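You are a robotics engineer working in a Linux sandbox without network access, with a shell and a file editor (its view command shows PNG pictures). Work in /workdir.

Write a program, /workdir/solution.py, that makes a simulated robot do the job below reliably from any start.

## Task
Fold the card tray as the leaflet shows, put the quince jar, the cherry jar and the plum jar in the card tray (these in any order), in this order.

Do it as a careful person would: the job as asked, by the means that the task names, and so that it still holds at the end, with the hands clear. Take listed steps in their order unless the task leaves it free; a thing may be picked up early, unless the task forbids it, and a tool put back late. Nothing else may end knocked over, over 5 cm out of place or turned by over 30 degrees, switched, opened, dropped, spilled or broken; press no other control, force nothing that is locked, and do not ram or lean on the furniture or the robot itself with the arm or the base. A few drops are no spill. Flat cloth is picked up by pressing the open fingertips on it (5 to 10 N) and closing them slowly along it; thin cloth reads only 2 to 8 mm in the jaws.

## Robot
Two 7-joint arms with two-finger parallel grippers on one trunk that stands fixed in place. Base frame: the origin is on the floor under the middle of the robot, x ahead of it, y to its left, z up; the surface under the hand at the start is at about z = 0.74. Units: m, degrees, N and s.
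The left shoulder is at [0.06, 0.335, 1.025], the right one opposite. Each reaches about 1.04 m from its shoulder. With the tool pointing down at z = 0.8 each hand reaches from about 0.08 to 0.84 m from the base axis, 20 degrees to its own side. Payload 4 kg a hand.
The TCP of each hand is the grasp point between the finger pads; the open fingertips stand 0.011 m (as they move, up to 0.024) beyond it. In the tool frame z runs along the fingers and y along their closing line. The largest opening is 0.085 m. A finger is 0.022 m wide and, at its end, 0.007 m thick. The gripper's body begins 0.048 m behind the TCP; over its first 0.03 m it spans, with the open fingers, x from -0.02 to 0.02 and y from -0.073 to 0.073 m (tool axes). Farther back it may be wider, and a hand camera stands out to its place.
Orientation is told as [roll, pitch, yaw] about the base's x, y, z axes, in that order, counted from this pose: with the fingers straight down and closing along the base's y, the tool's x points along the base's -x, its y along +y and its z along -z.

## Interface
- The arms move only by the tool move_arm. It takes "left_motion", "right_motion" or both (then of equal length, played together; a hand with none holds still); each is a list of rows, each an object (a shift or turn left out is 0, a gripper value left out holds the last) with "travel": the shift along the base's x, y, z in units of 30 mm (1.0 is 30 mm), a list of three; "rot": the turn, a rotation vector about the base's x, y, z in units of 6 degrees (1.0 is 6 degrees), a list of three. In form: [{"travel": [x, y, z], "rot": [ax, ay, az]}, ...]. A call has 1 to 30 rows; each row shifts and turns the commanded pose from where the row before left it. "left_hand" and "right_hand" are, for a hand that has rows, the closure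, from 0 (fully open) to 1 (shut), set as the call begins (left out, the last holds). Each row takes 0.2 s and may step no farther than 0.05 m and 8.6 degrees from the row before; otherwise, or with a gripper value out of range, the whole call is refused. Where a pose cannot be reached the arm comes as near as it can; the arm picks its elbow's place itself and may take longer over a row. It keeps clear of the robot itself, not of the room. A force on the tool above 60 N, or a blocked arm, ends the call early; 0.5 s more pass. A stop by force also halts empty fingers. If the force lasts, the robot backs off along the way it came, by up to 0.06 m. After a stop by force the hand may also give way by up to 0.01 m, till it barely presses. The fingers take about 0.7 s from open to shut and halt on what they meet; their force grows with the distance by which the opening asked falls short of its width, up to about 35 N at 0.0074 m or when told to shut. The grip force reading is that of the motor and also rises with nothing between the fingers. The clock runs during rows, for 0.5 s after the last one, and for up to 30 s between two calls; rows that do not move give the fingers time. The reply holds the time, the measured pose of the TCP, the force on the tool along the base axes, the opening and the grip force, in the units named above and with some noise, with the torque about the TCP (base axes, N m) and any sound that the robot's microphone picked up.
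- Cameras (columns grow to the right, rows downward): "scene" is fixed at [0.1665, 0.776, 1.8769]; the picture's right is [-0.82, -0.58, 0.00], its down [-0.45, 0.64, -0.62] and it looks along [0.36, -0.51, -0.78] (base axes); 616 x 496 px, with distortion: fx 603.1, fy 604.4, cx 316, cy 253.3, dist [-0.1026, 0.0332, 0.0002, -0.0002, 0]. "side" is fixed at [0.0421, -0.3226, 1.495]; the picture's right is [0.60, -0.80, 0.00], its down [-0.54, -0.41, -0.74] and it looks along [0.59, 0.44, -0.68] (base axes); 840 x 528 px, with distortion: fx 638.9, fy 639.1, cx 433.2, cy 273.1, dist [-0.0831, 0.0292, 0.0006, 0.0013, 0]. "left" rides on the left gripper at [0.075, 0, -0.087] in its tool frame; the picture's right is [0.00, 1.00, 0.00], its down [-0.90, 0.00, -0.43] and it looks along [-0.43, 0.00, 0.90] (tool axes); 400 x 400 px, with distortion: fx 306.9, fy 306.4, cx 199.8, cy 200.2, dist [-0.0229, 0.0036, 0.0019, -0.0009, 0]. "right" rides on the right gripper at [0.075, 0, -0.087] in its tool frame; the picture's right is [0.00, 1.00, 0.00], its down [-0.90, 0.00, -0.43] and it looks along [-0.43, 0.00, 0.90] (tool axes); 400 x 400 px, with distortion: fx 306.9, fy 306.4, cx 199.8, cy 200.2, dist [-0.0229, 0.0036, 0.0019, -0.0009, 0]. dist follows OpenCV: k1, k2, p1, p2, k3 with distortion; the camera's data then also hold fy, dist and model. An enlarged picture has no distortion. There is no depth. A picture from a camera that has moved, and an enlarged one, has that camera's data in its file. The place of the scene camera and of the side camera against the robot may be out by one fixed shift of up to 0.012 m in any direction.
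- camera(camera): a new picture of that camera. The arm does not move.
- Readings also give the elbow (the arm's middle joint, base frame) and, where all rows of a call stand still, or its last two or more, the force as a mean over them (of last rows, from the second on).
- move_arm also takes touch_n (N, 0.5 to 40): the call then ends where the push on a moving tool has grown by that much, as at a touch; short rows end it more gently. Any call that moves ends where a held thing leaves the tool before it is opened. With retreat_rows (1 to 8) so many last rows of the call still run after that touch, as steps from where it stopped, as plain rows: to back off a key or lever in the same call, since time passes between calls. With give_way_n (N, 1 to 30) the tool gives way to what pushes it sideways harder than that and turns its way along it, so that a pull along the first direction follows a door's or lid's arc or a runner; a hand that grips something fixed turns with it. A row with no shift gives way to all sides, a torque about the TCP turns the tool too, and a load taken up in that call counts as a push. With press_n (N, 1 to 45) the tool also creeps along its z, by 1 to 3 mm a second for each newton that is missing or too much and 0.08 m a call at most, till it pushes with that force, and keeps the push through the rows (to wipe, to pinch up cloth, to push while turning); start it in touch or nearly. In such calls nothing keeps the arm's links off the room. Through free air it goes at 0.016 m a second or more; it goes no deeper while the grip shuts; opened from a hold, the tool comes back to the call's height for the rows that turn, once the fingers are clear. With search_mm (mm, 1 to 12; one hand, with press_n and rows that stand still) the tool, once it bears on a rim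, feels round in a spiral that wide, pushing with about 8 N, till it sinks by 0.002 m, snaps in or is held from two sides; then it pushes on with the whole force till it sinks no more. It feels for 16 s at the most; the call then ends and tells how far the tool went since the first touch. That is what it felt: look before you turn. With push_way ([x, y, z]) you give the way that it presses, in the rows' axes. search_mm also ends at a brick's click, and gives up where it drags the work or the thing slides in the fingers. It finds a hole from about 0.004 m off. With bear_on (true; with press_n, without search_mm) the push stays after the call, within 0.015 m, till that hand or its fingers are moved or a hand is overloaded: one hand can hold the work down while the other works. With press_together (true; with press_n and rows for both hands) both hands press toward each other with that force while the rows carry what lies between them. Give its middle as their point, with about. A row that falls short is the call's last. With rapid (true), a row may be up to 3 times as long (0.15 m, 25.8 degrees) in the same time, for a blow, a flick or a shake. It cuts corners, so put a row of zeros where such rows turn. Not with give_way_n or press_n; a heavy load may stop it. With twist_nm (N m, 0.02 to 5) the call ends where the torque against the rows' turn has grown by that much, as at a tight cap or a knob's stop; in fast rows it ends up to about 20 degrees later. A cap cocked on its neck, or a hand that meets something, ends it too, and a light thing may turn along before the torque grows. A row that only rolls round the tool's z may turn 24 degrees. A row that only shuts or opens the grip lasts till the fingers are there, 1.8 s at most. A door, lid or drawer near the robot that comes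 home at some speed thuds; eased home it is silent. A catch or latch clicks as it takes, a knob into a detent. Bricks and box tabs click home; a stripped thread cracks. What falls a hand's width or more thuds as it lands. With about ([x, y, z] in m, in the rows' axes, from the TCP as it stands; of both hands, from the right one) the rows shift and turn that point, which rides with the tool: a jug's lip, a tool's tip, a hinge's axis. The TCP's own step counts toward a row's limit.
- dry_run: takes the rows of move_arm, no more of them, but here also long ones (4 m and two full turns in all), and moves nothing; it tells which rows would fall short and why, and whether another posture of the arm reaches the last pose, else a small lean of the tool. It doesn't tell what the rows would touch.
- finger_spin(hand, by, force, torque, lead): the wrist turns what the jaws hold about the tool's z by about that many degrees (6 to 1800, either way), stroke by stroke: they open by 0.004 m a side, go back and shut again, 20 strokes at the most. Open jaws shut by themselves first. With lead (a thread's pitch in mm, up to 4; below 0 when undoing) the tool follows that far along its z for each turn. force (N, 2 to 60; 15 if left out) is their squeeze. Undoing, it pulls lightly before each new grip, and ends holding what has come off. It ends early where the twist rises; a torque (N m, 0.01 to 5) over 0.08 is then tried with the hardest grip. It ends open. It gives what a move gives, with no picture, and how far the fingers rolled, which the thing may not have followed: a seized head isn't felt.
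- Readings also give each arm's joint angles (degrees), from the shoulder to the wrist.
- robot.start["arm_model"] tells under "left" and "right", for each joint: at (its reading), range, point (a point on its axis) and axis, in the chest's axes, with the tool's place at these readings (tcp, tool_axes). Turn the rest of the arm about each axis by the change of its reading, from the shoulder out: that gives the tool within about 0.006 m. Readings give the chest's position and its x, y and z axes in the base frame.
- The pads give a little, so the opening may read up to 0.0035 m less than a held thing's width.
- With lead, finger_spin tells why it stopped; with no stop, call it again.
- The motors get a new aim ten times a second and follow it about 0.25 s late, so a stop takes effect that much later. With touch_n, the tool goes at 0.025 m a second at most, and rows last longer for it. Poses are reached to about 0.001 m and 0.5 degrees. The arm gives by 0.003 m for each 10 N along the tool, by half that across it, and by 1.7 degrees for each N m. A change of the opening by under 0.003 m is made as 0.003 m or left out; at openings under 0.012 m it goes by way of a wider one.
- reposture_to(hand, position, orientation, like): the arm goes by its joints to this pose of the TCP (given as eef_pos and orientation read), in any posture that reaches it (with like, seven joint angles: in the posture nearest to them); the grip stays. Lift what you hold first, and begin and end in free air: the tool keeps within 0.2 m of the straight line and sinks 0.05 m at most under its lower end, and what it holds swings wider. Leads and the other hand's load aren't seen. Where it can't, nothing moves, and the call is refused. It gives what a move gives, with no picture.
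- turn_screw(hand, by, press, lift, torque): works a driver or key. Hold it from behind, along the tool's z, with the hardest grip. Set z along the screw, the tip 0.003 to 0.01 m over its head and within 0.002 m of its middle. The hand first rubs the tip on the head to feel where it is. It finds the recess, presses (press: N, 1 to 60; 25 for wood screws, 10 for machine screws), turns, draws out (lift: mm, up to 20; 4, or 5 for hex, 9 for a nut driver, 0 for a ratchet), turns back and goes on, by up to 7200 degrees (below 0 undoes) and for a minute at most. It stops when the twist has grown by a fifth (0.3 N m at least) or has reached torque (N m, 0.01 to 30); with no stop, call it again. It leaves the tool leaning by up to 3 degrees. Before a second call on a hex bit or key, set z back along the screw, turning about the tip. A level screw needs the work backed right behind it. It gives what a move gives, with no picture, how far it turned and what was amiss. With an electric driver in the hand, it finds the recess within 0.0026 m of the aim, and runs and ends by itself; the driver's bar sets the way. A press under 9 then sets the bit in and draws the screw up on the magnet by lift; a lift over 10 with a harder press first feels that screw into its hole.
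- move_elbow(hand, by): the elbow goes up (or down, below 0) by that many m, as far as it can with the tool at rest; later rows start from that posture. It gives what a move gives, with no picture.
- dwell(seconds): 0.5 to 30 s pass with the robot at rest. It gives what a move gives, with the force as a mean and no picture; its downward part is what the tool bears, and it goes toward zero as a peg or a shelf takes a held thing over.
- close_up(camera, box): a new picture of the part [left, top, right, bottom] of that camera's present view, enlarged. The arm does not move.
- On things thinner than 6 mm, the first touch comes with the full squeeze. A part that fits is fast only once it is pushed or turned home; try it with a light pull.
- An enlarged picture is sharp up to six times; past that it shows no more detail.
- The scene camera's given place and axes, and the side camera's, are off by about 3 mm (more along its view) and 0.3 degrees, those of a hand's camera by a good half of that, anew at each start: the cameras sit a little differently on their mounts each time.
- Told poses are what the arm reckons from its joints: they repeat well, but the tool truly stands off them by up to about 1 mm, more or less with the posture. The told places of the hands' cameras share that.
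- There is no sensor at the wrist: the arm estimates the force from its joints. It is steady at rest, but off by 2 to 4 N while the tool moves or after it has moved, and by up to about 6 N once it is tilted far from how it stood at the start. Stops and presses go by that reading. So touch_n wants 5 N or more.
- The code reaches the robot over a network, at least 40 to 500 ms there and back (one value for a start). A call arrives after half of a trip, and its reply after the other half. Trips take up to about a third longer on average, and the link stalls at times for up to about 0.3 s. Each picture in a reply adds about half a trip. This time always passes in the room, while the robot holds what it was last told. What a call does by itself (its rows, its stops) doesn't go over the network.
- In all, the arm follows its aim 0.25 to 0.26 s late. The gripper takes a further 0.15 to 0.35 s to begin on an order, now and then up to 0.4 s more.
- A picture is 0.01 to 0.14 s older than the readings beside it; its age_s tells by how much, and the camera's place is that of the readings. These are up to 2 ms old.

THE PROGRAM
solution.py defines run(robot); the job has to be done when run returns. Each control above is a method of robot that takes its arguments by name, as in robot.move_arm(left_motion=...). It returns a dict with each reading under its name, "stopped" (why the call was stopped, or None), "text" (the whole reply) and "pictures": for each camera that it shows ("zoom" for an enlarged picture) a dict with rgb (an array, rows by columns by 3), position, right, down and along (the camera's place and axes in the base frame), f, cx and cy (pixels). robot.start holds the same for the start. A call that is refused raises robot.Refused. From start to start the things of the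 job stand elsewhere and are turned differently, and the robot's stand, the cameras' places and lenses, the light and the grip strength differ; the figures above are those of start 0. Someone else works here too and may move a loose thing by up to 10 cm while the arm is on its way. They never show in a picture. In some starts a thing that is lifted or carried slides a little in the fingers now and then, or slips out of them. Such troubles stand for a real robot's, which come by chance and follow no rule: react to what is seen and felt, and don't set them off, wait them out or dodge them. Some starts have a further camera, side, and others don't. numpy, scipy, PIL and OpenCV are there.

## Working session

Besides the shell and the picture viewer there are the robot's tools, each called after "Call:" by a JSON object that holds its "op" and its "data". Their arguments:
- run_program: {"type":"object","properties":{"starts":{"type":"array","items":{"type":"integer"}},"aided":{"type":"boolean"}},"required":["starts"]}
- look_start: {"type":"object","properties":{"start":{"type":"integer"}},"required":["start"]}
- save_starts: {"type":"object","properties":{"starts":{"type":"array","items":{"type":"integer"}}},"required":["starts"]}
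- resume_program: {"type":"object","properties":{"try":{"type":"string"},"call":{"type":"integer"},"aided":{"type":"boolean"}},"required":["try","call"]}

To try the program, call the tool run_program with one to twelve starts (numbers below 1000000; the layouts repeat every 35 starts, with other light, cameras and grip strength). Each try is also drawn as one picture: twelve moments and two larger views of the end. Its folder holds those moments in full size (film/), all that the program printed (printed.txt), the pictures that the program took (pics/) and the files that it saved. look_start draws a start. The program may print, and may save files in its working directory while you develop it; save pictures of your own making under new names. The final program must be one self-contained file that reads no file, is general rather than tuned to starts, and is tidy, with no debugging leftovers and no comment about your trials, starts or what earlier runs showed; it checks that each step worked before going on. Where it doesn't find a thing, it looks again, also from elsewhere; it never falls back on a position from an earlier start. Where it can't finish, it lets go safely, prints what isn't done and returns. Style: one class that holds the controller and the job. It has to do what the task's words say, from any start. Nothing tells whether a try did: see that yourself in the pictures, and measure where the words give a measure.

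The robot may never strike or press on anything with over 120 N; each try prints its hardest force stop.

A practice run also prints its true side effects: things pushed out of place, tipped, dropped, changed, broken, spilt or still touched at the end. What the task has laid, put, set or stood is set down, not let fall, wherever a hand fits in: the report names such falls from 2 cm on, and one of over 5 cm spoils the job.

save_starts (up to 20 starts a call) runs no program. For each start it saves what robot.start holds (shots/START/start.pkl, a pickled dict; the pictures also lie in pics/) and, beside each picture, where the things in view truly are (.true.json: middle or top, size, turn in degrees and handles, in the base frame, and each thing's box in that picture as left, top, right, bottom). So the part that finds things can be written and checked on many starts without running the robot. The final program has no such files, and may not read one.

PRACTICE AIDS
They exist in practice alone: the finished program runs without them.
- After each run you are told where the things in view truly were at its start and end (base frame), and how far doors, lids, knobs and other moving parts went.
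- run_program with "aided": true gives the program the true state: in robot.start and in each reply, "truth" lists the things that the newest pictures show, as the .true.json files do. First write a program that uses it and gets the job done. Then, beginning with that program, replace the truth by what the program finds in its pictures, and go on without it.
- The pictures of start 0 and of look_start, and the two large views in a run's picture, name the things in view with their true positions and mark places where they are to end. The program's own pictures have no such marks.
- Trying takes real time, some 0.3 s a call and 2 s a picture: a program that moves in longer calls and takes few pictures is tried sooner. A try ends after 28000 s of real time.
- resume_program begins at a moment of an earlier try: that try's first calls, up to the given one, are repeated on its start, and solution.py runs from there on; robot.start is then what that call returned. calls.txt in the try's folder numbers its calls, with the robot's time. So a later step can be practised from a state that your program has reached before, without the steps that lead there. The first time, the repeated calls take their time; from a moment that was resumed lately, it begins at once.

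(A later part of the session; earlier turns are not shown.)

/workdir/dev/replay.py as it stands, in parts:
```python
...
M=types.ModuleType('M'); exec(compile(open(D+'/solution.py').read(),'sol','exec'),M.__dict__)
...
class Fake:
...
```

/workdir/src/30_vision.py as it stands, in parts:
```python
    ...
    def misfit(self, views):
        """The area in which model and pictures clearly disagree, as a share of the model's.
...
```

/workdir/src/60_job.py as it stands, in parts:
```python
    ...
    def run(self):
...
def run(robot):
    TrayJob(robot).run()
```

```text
truly, at the start (base frame, m): card tray middle [0.538, -0.032, 0.741], turned -115.0 degrees; quince jar middle [0.563, 0.27, 0.776], turned 52.0 degrees; card tray inside top [0.542, -0.033, 0.743], turned -115.0 degrees; cherry jar middle [0.371, -0.285, 0.776], turned 103.0 degrees; plum jar middle [0.727, -0.324, 0.776], turned 29.0 degrees; card tray right inner wall middle [0.444, -0.235, 0.741], turned to 0.0 degrees (shut 90.0, open 0.0); card tray right wall top middle [0.458, -0.204, 0.741], turned to 0.0 degrees (shut 90.0, open 0.0); card tray right outer wall middle [0.473, -0.172, 0.741], turned to 0.0 degrees (shut 90.0, open 0.0); card tray right back ear middle [0.563, -0.208, 0.741], turned to 0.0 degrees (shut 90.0, open 0.0); card tray left front ear middle [0.513, 0.145, 0.741], turned to 0.0 degrees (shut 90.0, open 0.0); card tray front wall middle [0.449, 0.01, 0.741], turned to 0.0 degrees (shut 90.0, open 0.0); card tray right front ear middle [0.387, -0.127, 0.741], turned to 0.0 degrees (shut 90.0, open 0.0); card tray left outer wall middle [0.603, 0.109, 0.741], turned to 0.0 degrees (shut 90.0, open 0.0); card tray left wall top middle [0.618, 0.141, 0.741], turned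 to 0.0 degrees (shut 90.0, open 0.0); card tray left inner wall middle [0.632, 0.172, 0.741], turned to 0.0 degrees (shut 90.0, open 0.0); card tray back wall middle [0.627, -0.073, 0.741], turned to 0.0 degrees (shut 90.0, open 0.0)
truly, at the end (base frame, m): card tray middle [0.421, 0.068, 0.741], turned -91.0 degrees; quince jar middle [0.422, 0.136, 0.779], turned 81.0 degrees; card tray inside top [0.425, 0.067, 0.743], turned -91.0 degrees; cherry jar middle [0.421, -0.004, 0.779], turned 77.0 degrees; plum jar middle [0.423, 0.069, 0.779], turned -2.0 degrees; card tray left wall top middle [0.423, 0.188, 0.804], turned to 94.1 degrees (shut 90.0, open 0.0); card tray right wall top middle [0.419, -0.053, 0.804], turned to 93.3 degrees (shut 90.0, open 0.0); card tray left front ear middle [0.386, 0.188, 0.772], turned to 89.6 degrees (shut 90.0, open 0.0); card tray right front ear middle [0.382, -0.052, 0.772], turned to 89.6 degrees (shut 90.0, open 0.0); card tray left outer wall middle [0.423, 0.191, 0.773], turned to 89.6 degrees (shut 90.0, open 0.0); card tray right outer wall middle [0.419, -0.056, 0.773], turned to 89.6 degrees (shut 90.0, open 0.0); card tray left inner wall middle [0.423, 0.184, 0.773], turned to 85.2 degrees (shut 90.0, open 0.0); card tray right inner wall middle [0.419, -0.049, 0.773], turned to 86.1 degrees (shut 90.0, open 0.0); card tray right back ear middle [0.456, -0.053, 0.772], turned to 89.6 degrees (shut 90.0, open 0.0); card tray left back ear middle [0.46, 0.187, 0.772], turned to 89.6 degrees (shut 90.0, open 0.0); card tray front wall middle [0.354, 0.069, 0.773], turned to 89.4 degrees (shut 90.0, open 0.0)
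truly, parts that move: card tray right inner wall turns from 90 (shut) to 0 (open) degrees: 0 at the start, 0 to 108.8 on the way, 86.1 at the end; card tray right wall top turns from 90 (shut) to 0 (open) degrees: 0 at the start, -0.3 to 98.4 on the way, 93.3 at the end; card tray right outer wall turns from 90 (shut) to 0 (open) degrees: 0 at the start, 0 to 91.1 on the way, 89.6 at the end; card tray right back ear turns from 90 (shut) to 0 (open) degrees: 0 at the start, -0.5 to 130.7 on the way, 89.6 at the end; card tray left front ear turns from 90 (shut) to 0 (open) degrees: 0 at the start, -0.4 to 128.8 on the way, 89.6 at the end; card tray front wall turns from 90 (shut) to 0 (open) degrees: 0 at the start, 0 to 134.3 on the way, 89.4 at the end; card tray right front ear turns from 90 (shut) to 0 (open) degrees: 0 at the start, -0.4 to 128.6 on the way, 89.6 at the end; card tray left outer wall turns from 90 (shut) to 0 (open) degrees: 0 at the start, 0 to 91.6 on the way, 89.6 at the end

start 121: the program ran to its end; ended at 983 s after 402 calls; force stops 0; side effects: none; picture: runs/094_start121/film.png
truly, at the start (base frame, m): card tray middle [0.624, 0.091, 0.741], turned -108.0 degrees; quince jar middle [0.463, 0.132, 0.776], turned 154.0 degrees; card tray inside top [0.628, 0.09, 0.743], turned -108.0 degrees; cherry jar middle [0.721, -0.268, 0.776], turned 83.0 degrees; plum jar middle [0.524, -0.277, 0.776], turned 58.0 degrees; card tray front wall middle [0.531, 0.122, 0.741], turned to 0.0 degrees (shut 90.0, open 0.0); card tray left front ear middle [0.579, 0.264, 0.741], turned to 0.0 degrees (shut 90.0, open 0.0); card tray left outer wall middle [0.672, 0.239, 0.741], turned to 0.0 degrees (shut 90.0, open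 0.0); card tray right inner wall middle [0.554, -0.122, 0.741], turned to 0.0 degrees (shut 90.0, open 0.0); card tray right front ear middle [0.485, -0.021, 0.741], turned to 0.0 degrees (shut 90.0, open 0.0); card tray left wall top middle [0.683, 0.272, 0.741], turned to 0.0 degrees (shut 90.0, open 0.0); card tray right wall top middle [0.565, -0.089, 0.741], turned to 0.0 degrees (shut 90.0, open 0.0); card tray left inner wall middle [0.694, 0.304, 0.741], turned to 0.0 degrees (shut 90.0, open 0.0); card tray back wall middle [0.717, 0.061, 0.741], turned to 0.0 degrees (shut 90.0, open 0.0); card tray right outer wall middle [0.576, -0.056, 0.741], turned to 0.0 degrees (shut 90.0, open 0.0); card tray left back ear middle [0.762, 0.204, 0.741], turned to 0.0 degrees (shut 90.0, open 0.0)
truly, at the end (base frame, m): card tray middle [0.522, 0.066, 0.741], turned -91.0 degrees; quince jar middle [0.525, 0.135, 0.779], turned -177.0 degrees; card tray inside top [0.526, 0.066, 0.743], turned -91.0 degrees; cherry jar middle [0.522, 0.066, 0.779], turned 52.0 degrees; plum jar middle [0.524, -0.005, 0.779], turned 27.0 degrees; card tray right wall top middle [0.519, -0.054, 0.804], turned to 93.7 degrees (shut 90.0, open 0.0); card tray left wall top middle [0.524, 0.186, 0.804], turned to 92.4 degrees (shut 90.0, open 0.0); card tray right front ear middle [0.483, -0.053, 0.772], turned to 89.6 degrees (shut 90.0, open 0.0); card tray left front ear middle [0.487, 0.187, 0.772], turned to 89.6 degrees (shut 90.0, open 0.0); card tray right outer wall middle [0.519, -0.057, 0.773], turned to 89.6 degrees (shut 90.0, open 0.0); card tray left outer wall middle [0.524, 0.19, 0.773], turned to 89.6 degrees (shut 90.0, open 0.0); card tray right inner wall middle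 [0.52, -0.05, 0.773], turned to 85.6 degrees (shut 90.0, open 0.0); card tray left inner wall middle [0.524, 0.182, 0.773], turned to 87.0 degrees (shut 90.0, open 0.0); card tray right back ear middle [0.556, -0.055, 0.772], turned to 89.6 degrees (shut 90.0, open 0.0); card tray left back ear middle [0.561, 0.185, 0.772], turned to 89.6 degrees (shut 90.0, open 0.0); card tray front wall middle [0.455, 0.067, 0.773], turned to 89.9 degrees (shut 90.0, open 0.0)
truly, parts that move: card tray front wall turns from 90 (shut) to 0 (open) degrees: 0 at the start, 0 to 134.7 on the way, 89.9 at the end; card tray left front ear turns from 90 (shut) to 0 (open) degrees: 0 at the start, -1 to 130.2 on the way, 89.6 at the end; card tray left outer wall turns from 90 (shut) to 0 (open) degrees: 0 at the start, 0 to 91 on the way, 89.6 at the end; card tray right inner wall turns from 90 (shut) to 0 (open) degrees: 0 at the start, 0 to 108.9 on the way, 85.6 at the end; card tray right front ear turns from 90 (shut) to 0 (open) degrees: 0 at the start, -1 to 129.7 on the way, 89.6 at the end; card tray left wall top turns from 90 (shut) to 0 (open) degrees: 0 at the start, -0.4 to 99.1 on the way, 92.4 at the end; card tray right wall top turns from 90 (shut) to 0 (open) degrees: 0 at the start, 0 to 99.2 on the way, 93.7 at the end; card tray left inner wall turns from 90 (shut) to 0 (open) degrees: 0 at the start, 0 to 108.2 on the way, 87 at the end

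start 122: the program ran to its end; ended at 801 s after 372 calls; force stops 0; side effects: none; picture: runs/094_start122/film.png
truly, at the start (base frame, m): card tray middle [0.629, 0.146, 0.741], turned -128.0 degrees; quince jar middle [0.559, 0.477, 0.776], turned 71.0 degrees; card tray inside top [0.632, 0.143, 0.743], turned -128.0 degrees; cherry jar middle [0.58, -0.426, 0.776], turned -31.0 degrees; plum jar middle [0.688, -0.263, 0.776], turned 3.0 degrees; card tray front wall middle [0.551, 0.205, 0.741], turned to 0.0 degrees (shut 90.0, open 0.0); card tray right front ear middle [0.461, 0.086, 0.741], turned to 0.0 degrees (shut 90.0, open 0.0); card tray left front ear middle [0.644, 0.323, 0.741], turned to 0.0 degrees (shut 90.0, open 0.0); card tray right outer wall middle [0.535, 0.023, 0.741], turned to 0.0 degrees (shut 90.0, open 0.0); card tray right wall top middle [0.513, -0.005, 0.741], turned to 0.0 degrees (shut 90.0, open 0.0); card tray left outer wall middle [0.724, 0.268, 0.741], turned to 0.0 degrees (shut 90.0, open 0.0); card tray back wall middle [0.707, 0.086, 0.741], turned to 0.0 degrees (shut 90.0, open 0.0); card tray right inner wall middle [0.492, -0.032, 0.741], turned to 0.0 degrees (shut 90.0, open 0.0); card tray left wall top middle [0.745, 0.296, 0.741], turned to 0.0 degrees (shut 90.0, open 0.0); card tray right back ear middle [0.614, -0.032, 0.741], turned to 0.0 degrees (shut 90.0, open 0.0); card tray left inner wall middle [0.766, 0.323, 0.741], turned to 0.0 degrees (shut 90.0, open 0.0)
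truly, at the end (base frame, m): card tray middle [0.567, 0.067, 0.741], turned -91.0 degrees; quince jar middle [0.57, 0.136, 0.779], turned 99.0 degrees; card tray inside top [0.571, 0.067, 0.743], turned -91.0 degrees; cherry jar middle [0.569, -0.003, 0.779], turned -62.0 degrees; plum jar middle [0.57, 0.069, 0.779], turned -28.0 degrees; card tray right wall top middle [0.565, -0.054, 0.804], turned to 93.8 degrees (shut 90.0, open 0.0); card tray left wall top middle [0.569, 0.187, 0.804], turned to 92.9 degrees (shut 90.0, open 0.0); card tray left front ear middle [0.532, 0.187, 0.772], turned to 89.6 degrees (shut 90.0, open 0.0); card tray right front ear middle [0.528, -0.053, 0.772], turned to 89.6 degrees (shut 90.0, open 0.0); card tray right outer wall middle [0.565, -0.057, 0.773], turned to 89.6 degrees (shut 90.0, open 0.0); card tray left outer wall middle [0.569, 0.19, 0.773], turned to 89.6 degrees (shut 90.0, open 0.0); card tray right inner wall middle [0.565, -0.05, 0.773], turned to 85.6 degrees (shut 90.0, open 0.0); card tray left inner wall middle [0.569, 0.183, 0.773], turned to 86.4 degrees (shut 90.0, open 0.0); card tray right back ear middle [0.602, -0.054, 0.772], turned to 89.6 degrees (shut 90.0, open 0.0); card tray left back ear middle [0.606, 0.186, 0.772], turned to 89.6 degrees (shut 90.0, open 0.0); card tray front wall middle [0.5, 0.068, 0.773], turned to 89.3 degrees (shut 90.0, open 0.0)
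truly, parts that move: card tray front wall turns from 90 (shut) to 0 (open) degrees: 0 at the start, 0 to 134.2 on the way, 89.3 at the end; card tray right front ear turns from 90 (shut) to 0 (open) degrees: 0 at the start, -0.2 to 126.4 on the way, 89.6 at the end; card tray left front ear turns from 90 (shut) to 0 (open) degrees: 0 at the start, -0.2 to 128.5 on the way, 89.6 at the end; card tray right outer wall turns from 90 (shut) to 0 (open) degrees: 0 at the start, 0 to 92 on the way, 89.6 at the end; card tray right wall top turns from 90 (shut) to 0 (open) degrees: 0 at the start, -0.6 to 99.4 on the way, 93.8 at the end; card tray left outer wall turns from 90 (shut) to 0 (open) degrees: 0 at the start, 0 to 91 on the way, 89.6 at the end; card tray back wall turns from 90 (shut) to 0 (open) degrees: 0 at the start, 0 to 135 on the way, 89.3 at the end; card tray right inner wall turns from 90 (shut) to 0 (open) degrees: 0 at the start, 0 to 108.5 on the way, 85.6 at the end

start 123: the program ran to its end; ended at 871 s after 402 calls; force stops 0; side effects: none; picture: runs/094_start123/film.png
truly, at the start (base frame, m): card tray middle [0.648, -0.031, 0.741], turned 85.0 degrees; quince jar middle [0.578, 0.332, 0.776], turned -153.0 degrees; card tray inside top [0.644, -0.031, 0.743], turned 85.0 degrees; cherry jar middle [0.559, -0.427, 0.776], turned -26.0 degrees; plum jar middle [0.774, -0.288, 0.776], turned 64.0 degrees; card tray right back ear middle [0.564, 0.126, 0.741], turned to 0.0 degrees (shut 90.0, open 0.0); card tray left back ear middle [0.539, -0.172, 0.741], turned to 0.0 degrees (shut 90.0, open 0.0); card tray left inner wall middle [0.629, -0.254, 0.741], turned to 0.0 degrees (shut 90.0, open 0.0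); card tray left wall top middle [0.632, -0.22, 0.741], turned to 0.0 degrees (shut 90.0, open 0.0); card tray back wall middle [0.55, -0.023, 0.741], turned to 0.0 degrees (shut 90.0, open 0.0); card tray left outer wall middle [0.634, -0.186, 0.741], turned to 0.0 degrees (shut 90.0, open 0.0); card tray right outer wall middle [0.661, 0.123, 0.741], turned to 0.0 degrees (shut 90.0, open 0.0); card tray right wall top middle [0.664, 0.158, 0.741], turned to 0.0 degrees (shut 90.0, open 0.0); card tray right inner wall middle [0.667, 0.192, 0.741], turned to 0.0 degrees (shut 90.0, open 0.0); card tray left front ear middle [0.731, -0.189, 0.741], turned to 0.0 degrees (shut 90.0, open 0.0); card tray right front ear middle [0.757, 0.11, 0.741], turned to 0.0 degrees (shut 90.0, open 0.0)
truly, at the end (base frame, m): card tray middle [0.522, 0.065, 0.741], turned 88.0 degrees; quince jar middle [0.526, 0.134, 0.779], turned -125.0 degrees; card tray inside top [0.518, 0.065, 0.743], turned 88.0 degrees; cherry jar middle [0.523, -0.006, 0.779], turned -58.0 degrees; plum jar middle [0.524, 0.066, 0.779], turned 32.0 degrees; card tray right wall top middle [0.526, 0.185, 0.804], turned to 94.8 degrees (shut 90.0, open 0.0); card tray left wall top middle [0.519, -0.055, 0.804], turned to 94.3 degrees (shut 90.0, open 0.0); card tray left back ear middle [0.482, -0.054, 0.772], turned to 89.6 degrees (shut 90.0, open 0.0); card tray right back ear middle [0.489, 0.186, 0.772], turned to 89.6 degrees (shut 90.0, open 0.0); card tray right outer wall middle [0.526, 0.189, 0.773], turned to 89.6 degrees (shut 90.0, open 0.0); card tray left outer wall middle [0.519, -0.058, 0.773], turned to 89.6 degrees (shut 90.0, open 0.0); card tray right inner wall middle [0.526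, 0.182, 0.773], turned to 84.6 degrees (shut 90.0, open 0.0); card tray left inner wall middle [0.519, -0.051, 0.773], turned to 85.1 degrees (shut 90.0, open 0.0); card tray right front ear middle [0.562, 0.184, 0.772], turned to 89.6 degrees (shut 90.0, open 0.0); card tray left front ear middle [0.555, -0.056, 0.772], turned to 89.6 degrees (shut 90.0, open 0.0); card tray back wall middle [0.456, 0.067, 0.773], turned to 90.2 degrees (shut 90.0, open 0.0)
truly, parts that move: card tray right back ear turns from 90 (shut) to 0 (open) degrees: 0 at the start, -0.1 to 129.4 on the way, 89.6 at the end; card tray left back ear turns from 90 (shut) to 0 (open) degrees: 0 at the start, -0.1 to 130.4 on the way, 89.6 at the end; card tray left inner wall turns from 90 (shut) to 0 (open) degrees: 0 at the start, 0 to 107.1 on the way, 85.1 at the end; card tray left wall top turns from 90 (shut) to 0 (open) degrees: 0 at the start, 0 to 99.1 on the way, 94.3 at the end; card tray back wall turns from 90 (shut) to 0 (open) degrees: 0 at the start, 0 to 134.1 on the way, 90.2 at the end; card tray left outer wall turns from 90 (shut) to 0 (open) degrees: 0 at the start, 0 to 90.7 on the way, 89.6 at the end; card tray right outer wall turns from 90 (shut) to 0 (open) degrees: 0 at the start, 0 to 90.4 on the way, 89.6 at the end; card tray right wall top turns from 90 (shut) to 0 (open) degrees: 0 at the start, 0 to 98.5 on the way, 94.8 at the end
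```

View /workdir/runs/094_start116/film.png

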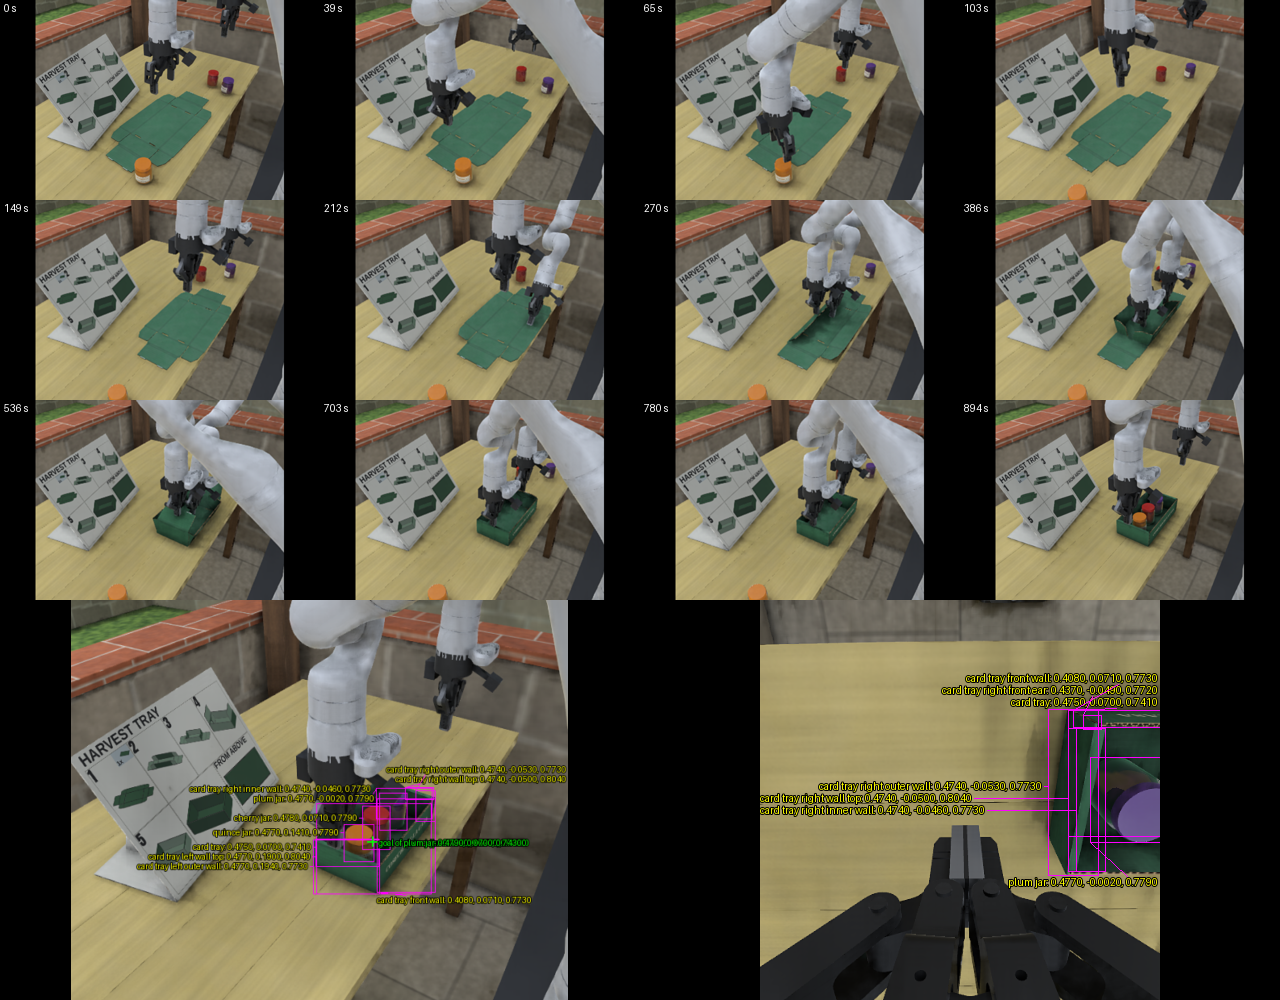

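```bash
cd /workdir && cmp solution.py dev/clean_v3.py && for d in runs/094_start*; do echo "$d: $(cat $d/printed.txt | tr '\n' '|')"; done; ls runs/094_start116 runs/094_start116/film; grep -c . runs/094_start116/calls.txt; grep -il -E "left the tool|slip|thud" runs/094_start*/calls.txt; head -30 runs/094_start116/calls.txt | cut -c1-160
```

```text
runs/094_start112: 
runs/094_start113: 
runs/094_start114: 
runs/094_start115: 
runs/094_start116: Could not slide the blank into place: the blank is not where it was seen|
runs/094_start117: 
runs/094_start118: 
runs/094_start119: 
runs/094_start120: 
runs/094_start121: 
runs/094_start122: 
runs/094_start123: 
runs/094_start116:
calls.txt
film
film.png
pics
printed.txt
solution.py

runs/094_start116/film:
00_0s.png
01_39s.png
02_65s.png
03_103s.png
04_149s.png
05_212s.png
06_270s.png
07_386s.png
08_536s.png
09_703s.png
10_780s.png
11_894s.png
449
1 2.1 s reposture_to
2 5.0 s reposture_to
3 6.8 s move_arm
4 6.9 s camera
5 7.4 s camera
6 10.5 s move_arm
7 10.7 s camera
8 10.9 s camera
9 13.6 s move_arm
10 13.7 s camera
11 13.9 s camera
12 20.0 s move_arm
13 22.4 s move_arm
14 22.6 s camera
15 23.8 s move_arm
16 23.9 s camera
17 26.6 s move_arm
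18 26.8 s camera
19 29.3 s move_arm
20 31.3 s move_arm
21 33.7 s move_arm
22 35.7 s move_arm
23 37.3 s move_arm
24 38.6 s move_arm
25 38.7 s camera
26 39.7 s move_arm
27 41.5 s move_arm
28 41.6 s camera
29 42.9 s move_arm
30 43.0 s camera
```

```bash
cd /workdir && sed -n 40,100p runs/094_start116/calls.txt | tr '\n' ';' | cut -c1-1600; echo; ls runs/094_start116/pics | grep png | sed -n 10,40p | tr '\n' ' '
python3 - <<'P'
from PIL import Image, ImageDraw
import glob
ims=[]
for d in sorted(glob.glob('runs/094_start*')):
    f=sorted(glob.glob(d+'/film/*.png'))[-1]
    im=Image.open(f).convert('RGB').resize((462,372)); ImageDraw.Draw(im).text((4,4),d[-3:],fill='yellow'); ims.append(im)
W=Image.new('RGB',(462*4,372*3))
for i,im in enumerate(ims): W.paste(im,(462*(i%4),372*(i//4)))
W.save('view/ends_094.png')
a=[Image.open(f).convert('RGB') for f in sorted(glob.glob('runs/094_start116/film/*.png'))[2:5]]
W=Image.new('RGB',(sum(i.width for i in a),a[0].height)); x=0
for i in a: W.paste(i,(x,0)); x+=i.width
W.save('view/s116_mid.png')
P
timeout 500 python3 dev/replay.py runs/094_start116 2>&1 | head -30 | cut -c1-170
```

```text
40 61.8 s move_arm;41 64.7 s move_arm;42 64.8 s camera;43 66.0 s move_arm;44 66.1 s camera;45 68.8 s move_arm;46 68.9 s camera;47 71.4 s move_arm;48 73.9 s move_arm;49 76.2 s move_arm;50 78.4 s move_arm;51 80.0 s move_arm;52 81.3 s move_arm;53 81.4 s camera;54 84.7 s move_arm;55 84.8 s camera;56 85.0 s camera;57 88.1 s move_arm;58 88.3 s camera;59 88.5 s camera;60 91.0 s move_arm;61 91.1 s camera;62 91.3 s camera;63 94.2 s move_arm;64 95.5 s move_arm;65 96.8 s move_arm;66 98.7 s reposture_to;67 99.9 s move_arm;68 103.2 s reposture_to;69 105.2 s move_arm;70 105.3 s camera;71 105.5 s camera;72 108.6 s move_arm;73 108.8 s camera;74 109.0 s camera;75 111.0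 s move_arm;76 111.2 s camera;77 111.4 s camera;78 116.5 s move_arm;79 116.7 s camera;80 116.8 s camera;81 120.0 s move_arm;82 120.1 s camera;83 120.3 s camera;84 122.8 s move_arm;85 123.0 s camera;86 123.2 s camera;87 127.3 s move_arm;88 127.4 s camera;89 127.6 s camera;90 131.7 s move_arm;91 133.5 s move_arm;92 136.7 s move_arm;93 138.4 s move_arm;94 140.0 s move_arm;95 141.6 s move_arm;96 143.4 s move_arm;97 145.3 s move_arm;98 145.4 s camera;99 148.6 s move_arm;100 148.7 s camera;

013_right.png 017_right.png 019_right.png 022_right.png 030_right.png 034_right.png 036_right.png 039_right.png 048_right.png 052_left.png 054_left.png 056_left.png 065_left.png 068_left.png 069_right.png 071_left.png 072_right.png 075_left.png 076_right.png 086_left.png 087_right.png 089_left.png 091_right.png 093_left.png 094_right.png 097_left.png 098_right.png 100_left.png 101_right.png 104_left.png 105_right.png STEP 0 look the table over
11 FIT True mis0.0135 [548.  135.2  -5.7] 
STEP 11 move the cherry jar aside
STEP 25 move the plum jar aside
STEP 39 move the quince jar aside
STEP 53 slide the blank into place
62 FIT False mis0.0216 [548.  135.2  -5.7] 
Could not slide the blank into place: the blank is not where it was seen
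STEP 62 look the table over
77 FIT True mis0.0135 [547.9 135.2  -5.7] 
STEP 77 slide the blank into place
86 FIT True mis0.0193 [548.1 136.6  -5.2] 
100 FIT True mis0.0011 [476.   70.1  -0.8] 
STEP 100 crease the far wall
108 FIT True mis0.0010 [475.9  70.   -0.8] 
122 FIT True mis0.0016 [477.3  70.4  -0.9] NW=2 FW=16
STEP 122 crease the near wall
130 FIT True mis0.0015 [477.3  70.4  -0.8] NW=2 FW=15
144 FIT True mis0.0013 [476.1  71.3  -0.9] NW=14 FW=21
STEP 144 raise the long walls
152 FIT True mis0.0017 [475.8  70.9  -0.9] NW=14 FW=21
167 FIT True mis0.0008 [476.6  70.3  -0.8] NW=77 FW=77
STEP 167 fold the left ears in
184 FIT True mis0.0015 [477.1  69.9  -0.7] NW=74 FW=76 LNE=75 LFE=75
STEP 184 fold the right ears in
194 FIT True mis0.0031 [476.7  69.7  -1.3] NW=75 FW=75 LNE=75 LFE=75
211 FIT True mis0.0029 [476.7  70.4  -1.3] NW=75 FW=74 LNE=75 LFE=75 RNE=76 RFE=77
STEP 211 raise the right end wall
221 FIT True mis0.0036 [476.5  71.4  -1.2] NW=75 FW=74 LNE=75 LFE=75 RNE=76 RFE=78 RI=24
232 FIT True mis0.0033 [476.9  71.9  -1.1] NW=72 FW=72 LNE=75 LFE=75 RNE=76 RFE=76 RO=51 RI=24
```

View /workdir/view/ends_094.png

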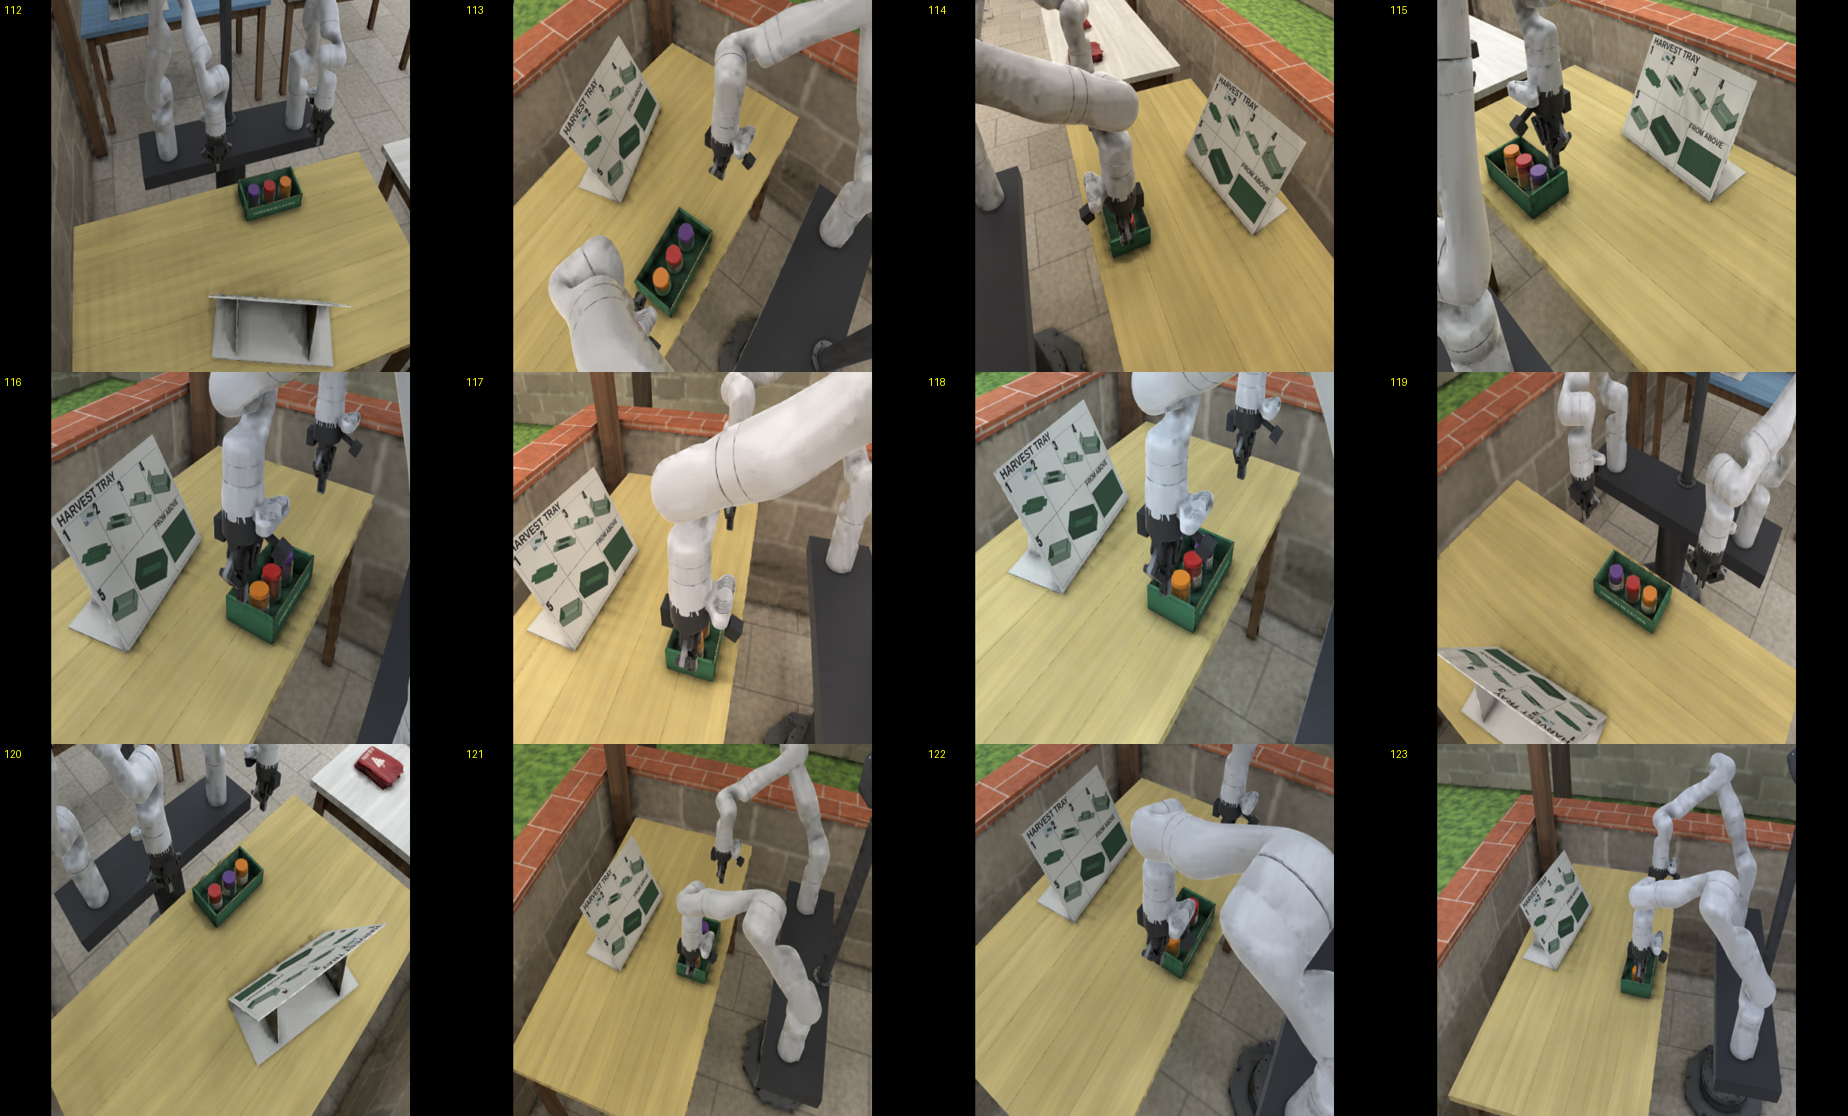

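View /workdir/view/s116_mid.png

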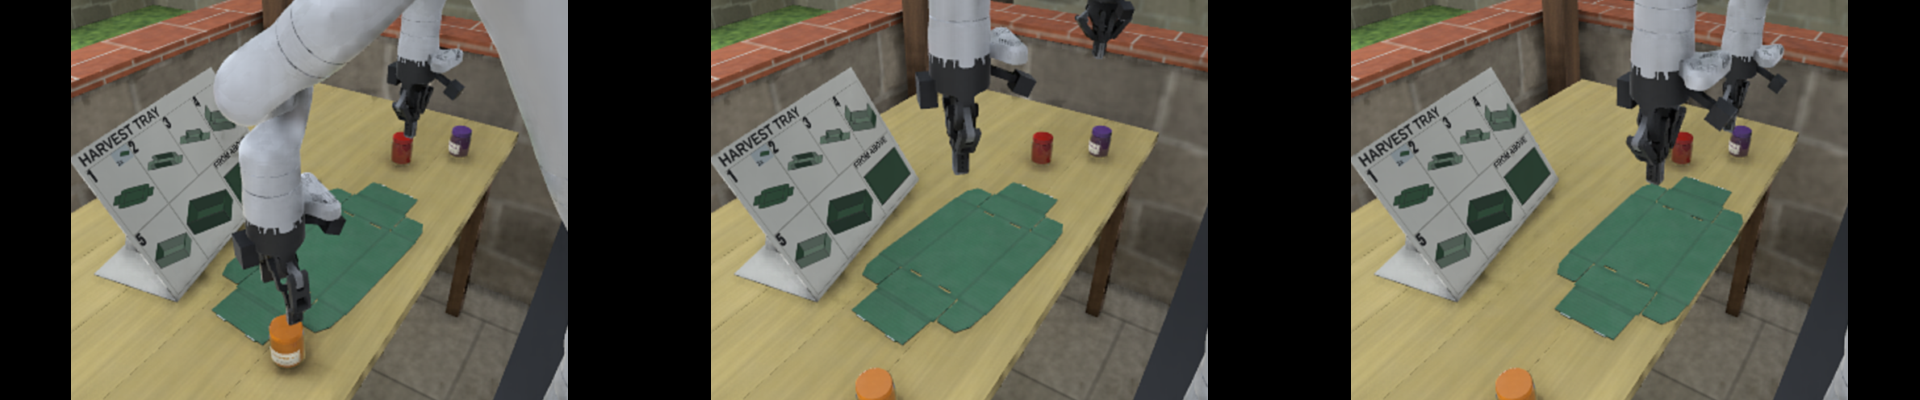

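```bash
cd /workdir && cat dev/replay.py; nproc
```

```text
"""replay an unaided try's vision offline: python3 dev/replay.py RUNDIR  -> RUNDIR/state.pkl (by camera count), prints fits"""
import sys,json,glob,pickle,types,numpy as np,cv2
from scipy.spatial.transform import Rotation as Ro
D=sys.argv[1].rstrip('/'); LAST=int(sys.argv[2]) if len(sys.argv)>2 else 10**9
M=types.ModuleType('M'); exec(compile(open(D+'/solution.py').read(),'sol','exec'),M.__dict__)
np.set_printoptions(precision=1,suppress=True,linewidth=220)
ORDER=[('wall',-1),('wall',1),('ear','left',-1),('ear','left',1),('ear','right',-1),('ear','right',1),('outer','left'),('top','left'),('inner','left'),('outer','right'),('top','right'),('inner','right')]
ABB=dict(zip(ORDER,'NW FW LNE LFE RNE RFE LO LT LI RO RT RI'.split()))
KEEP='fallen loaded_jars tries held_at taken_from clicks aim holds table_colour state jars locked lost calibrated table_edge clearance bare carrying'.split()
files=sorted((f for f in glob.glob(D+'/pics/*.png') if not f.split('/')[-1].startswith('000')),key=lambda f:int(f.split('/')[-1].split('_')[0]))
calls=[int(l.split()[0]) for l in open(D+'/calls.txt') if l.split()[-1]=='camera']
class Done(Exception): pass
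class Fake:
    Refused=ValueError
    def __init__(s):
        s.start=pickle.load(open('/workdir/shots/%d/start.pkl'%(int(D.split('start')[-1])%35),'rb')); s.r=dict(s.start); s.k=0; s.n=0
    def camera(s,camera):
        f=files[s.k]; s.n=calls[s.k]; s.k+=1
        if s.n>LAST or camera not in f: print('stop at',s.n,f,camera); raise Done
        p=json.load(open(f[:-3]+'json')); p['rgb']=cv2.imread(f)[...,::-1].copy()
        return {'pictures':{camera:p},'text':''}
    def put(s,h,p,R):
        s.r[h+'_eef_pos']=(p+M.TABLE_TOP)/1000; s.r[h+'_orientation']=Ro.from_matrix(R@M.TOOL_DOWN.T).as_euler('xyz',degrees=True)
    def move_arm(s,**a):
        for h in M.SIDE:
            s.put(h,*J.aim[h]); s.r[h+'_contact_force']=[0,0,30]
            if h+'_hand' in a:
                w=(1-a[h+'_hand'])*.085
                s.r[h+'_grip_width']=.054 if sys._getframe(4).f_code.co_name=='grip' else w
        s.r.update(stopped=None,text=''); return dict(s.r)
    def reposture_to(s,hand,position,orientation,like):
        s.r[hand+'_eef_pos']=position; s.r[hand+'_orientation']=orientation; s.r[hand+'_joint angles']=like; return dict(s.r)
out=open(D+'/state.pkl','wb')
class R(M.TrayJob):
    def fit_tray(s,views,*a):
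        ok=super().fit_tray(views,*a)
        print(s.robot.n,'FIT',ok,f"mis{s.misfit([s.without_jars(v) for v in views]):.4f}",s.frame(),' '.join(f"{ABB[k]}={s.state[k]:.0f}" for k in ORDER if abs(s.state[k])>1))
        pickle.dump((s.robot.n,'fit',{k:v for k,v in s.__dict__.items() if k in KEEP}),out); return ok
    def next_step(s):
        st=super().next_step(); print('STEP',s.robot.n,st and st[0]); return st
    def press_end(s,hand): super().press_end(hand); s.clicks=2
J=R(Fake())
try: J.run()
except Done: pass
2
```

```bash
cd /workdir && cat > dev/calmis.py <<'P'
"""misfit of the calibration views before and after the mount is fitted, over unaided tries"""
import sys,re
src=open('/workdir/dev/replay.py').read().split("out=open(")[0]
exec(src)
class R(M.TrayJob):
    def refine(s,views,spreads,*a):
        cal=any(k[0]=='mount' for k in spreads)
        if cal: b=s.misfit(views)
        super().refine(views,spreads,*a)
        if cal:
            print(D,f"before {b:.4f} after {s.misfit(views):.4f}",np.array([s.state[k] for k in spreads if k[0]=='mount']).round(2)); raise Done
J=R(Fake())
import io,contextlib
try: J.run()
except Done: pass
P
ls -d runs/094_start* runs/091_start* | xargs -P2 -I{} sh -c 'timeout 200 python3 dev/calmis.py {} 2>&1 | tail -1 | cut -c1-160'
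```

```text
runs/091_start101 before 0.0041 after 0.0024 [ 2.1  1.1 -4.9  0.   0.2  0.1  1.7  1.4 -5.2  0.2  0.3  0.1]
runs/091_start100 before 0.0054 after 0.0022 [ 2.8 -0.7 -5.2  0.   0.1  0.1  2.9 -0.9 -1.6  0.3 -0.1  0.1]
runs/091_start102 before 0.0058 after 0.0032 [ 1.8  1.9 -5.   0.   0.4 -0.1  1.4  0.9 -0.8  0.3  0.2 -0.1]
runs/091_start103 before 0.0033 after 0.0027 [-0.1 -0.2 -5.   0.3  0.3  0.1  3.1 -0.3 -4.6  0.4 -0.1  0.2]
runs/091_start105 before 0.0052 after 0.0028 [ 0.1  1.  -4.3  0.3  0.3  0.1  2.8  0.  -5.2  0.1  0.1  0. ]
runs/091_start104 before 0.0043 after 0.0029 [ 1.   3.1 -4.3 -0.1  0.3 -0.2  2.4  0.8 -2.2  0.   0.1 -0.1]
runs/091_start106 before 0.0063 after 0.0026 [ 2.4  0.9 -1.7  0.1  0.1  0.   0.9  0.5 -3.2  0.3  0.2  0. ]
runs/091_start107 before 0.0097 after 0.0039 [ 2.4  1.5 -4.7 -0.   0.2 -0.2  1.6  0.8 -2.5  0.3  0.1 -0.5]
runs/091_start97 before 0.0035 after 0.0027 [ 0.4  0.3 -3.2  0.   0.1 -0.1  2.2  1.1 -0.4  0.1  0.  -0.3]
runs/091_start96 before 0.0031 after 0.0023 [ 0.2  0.  -0.9  0.1  0.1 -0.   2.9 -2.1 -0.9  0.2 -0.1  0.1]
runs/091_start98 before 0.0029 after 0.0029 [-0.2  3.  -2.3 -0.1  0.1  0.1  1.1  0.8 -3.5  0.1 -0.1  0.2]
runs/091_start99 before 0.0038 after 0.0028 [ 2.6 -1.1 -5.1  0.1  0.1  0.5  2.  -1.7 -1.2  0.1  0.2  0.2]
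runs/094_start113 before 0.0036 after 0.0028 [ 3.   0.8 -3.4  0.1  0.1  0.2  2.3 -1.2 -0.7  0.1  0.2  0. ]
runs/094_start112 before 0.0035 after 0.0028 [ 1.1 -0.5 -0.8  0.4  0.2 -0.   0.9  0.   2.5  0.3  0.2 -0.1]
runs/094_start114 before 0.0033 after 0.0025 [ 0.2  1.7 -3.5  0.2  0.3 -0.1  1.7 -0.6 -2.1  0.   0.2 -0.1]
runs/094_start115 before 0.0028 after 0.0027 [ 1.1  0.9  0.5  0.1  0.1  0.1  1.3 -0.8 -2.8  0.3  0.1  0.2]
runs/094_start117 before 0.0034 after 0.0026 [ 1.7  0.5 -1.3  0.   0.1 -0.3  1.6 -0.  -2.4  0.2  0.  -0.1]
runs/094_start116 before 0.0193 after 0.0028 [ 4.1  2.3 -4.2  0.1  0.1  0.3  1.5  0.6 -6.4  0.3  0.5  0.2]
runs/094_start118 before 0.0023 after 0.0023 [ 0.3  0.6 -3.   0.1  0.3 -0.   2.2  0.  -3.   0.2 -0.1  0.2]
runs/094_start119 before 0.0036 after 0.0029 [ 0.3 -0.7  1.8  0.1  0.1  0.3  2.4 -0.6  3.9  0.2  0.   0.1]
runs/094_start120 before 0.0025 after 0.0024 [ 0.4  0.2 -2.1 -0.1  0.3 -0.   1.2  0.4  0.6  0.3  0.1 -0.1]
runs/094_start121 before 0.0027 after 0.0025 [ 0.9  1.6 -3.3  0.1  0.2  0.2  1.   0.1 -3.5  0.4  0.1  0.1]
runs/094_start122 before 0.0044 after 0.0025 [ 1.7  0.9 -3.  -0.   0.3  0.2  2.3 -0.3 -5.7  0.   0.3  0.2]
runs/094_start123 before 0.0027 after 0.0025 [ 1.2 -1.  -4.1  0.3  0.4  0.   1.4 -0.6 -2.6  0.3  0.2 -0.2]
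```

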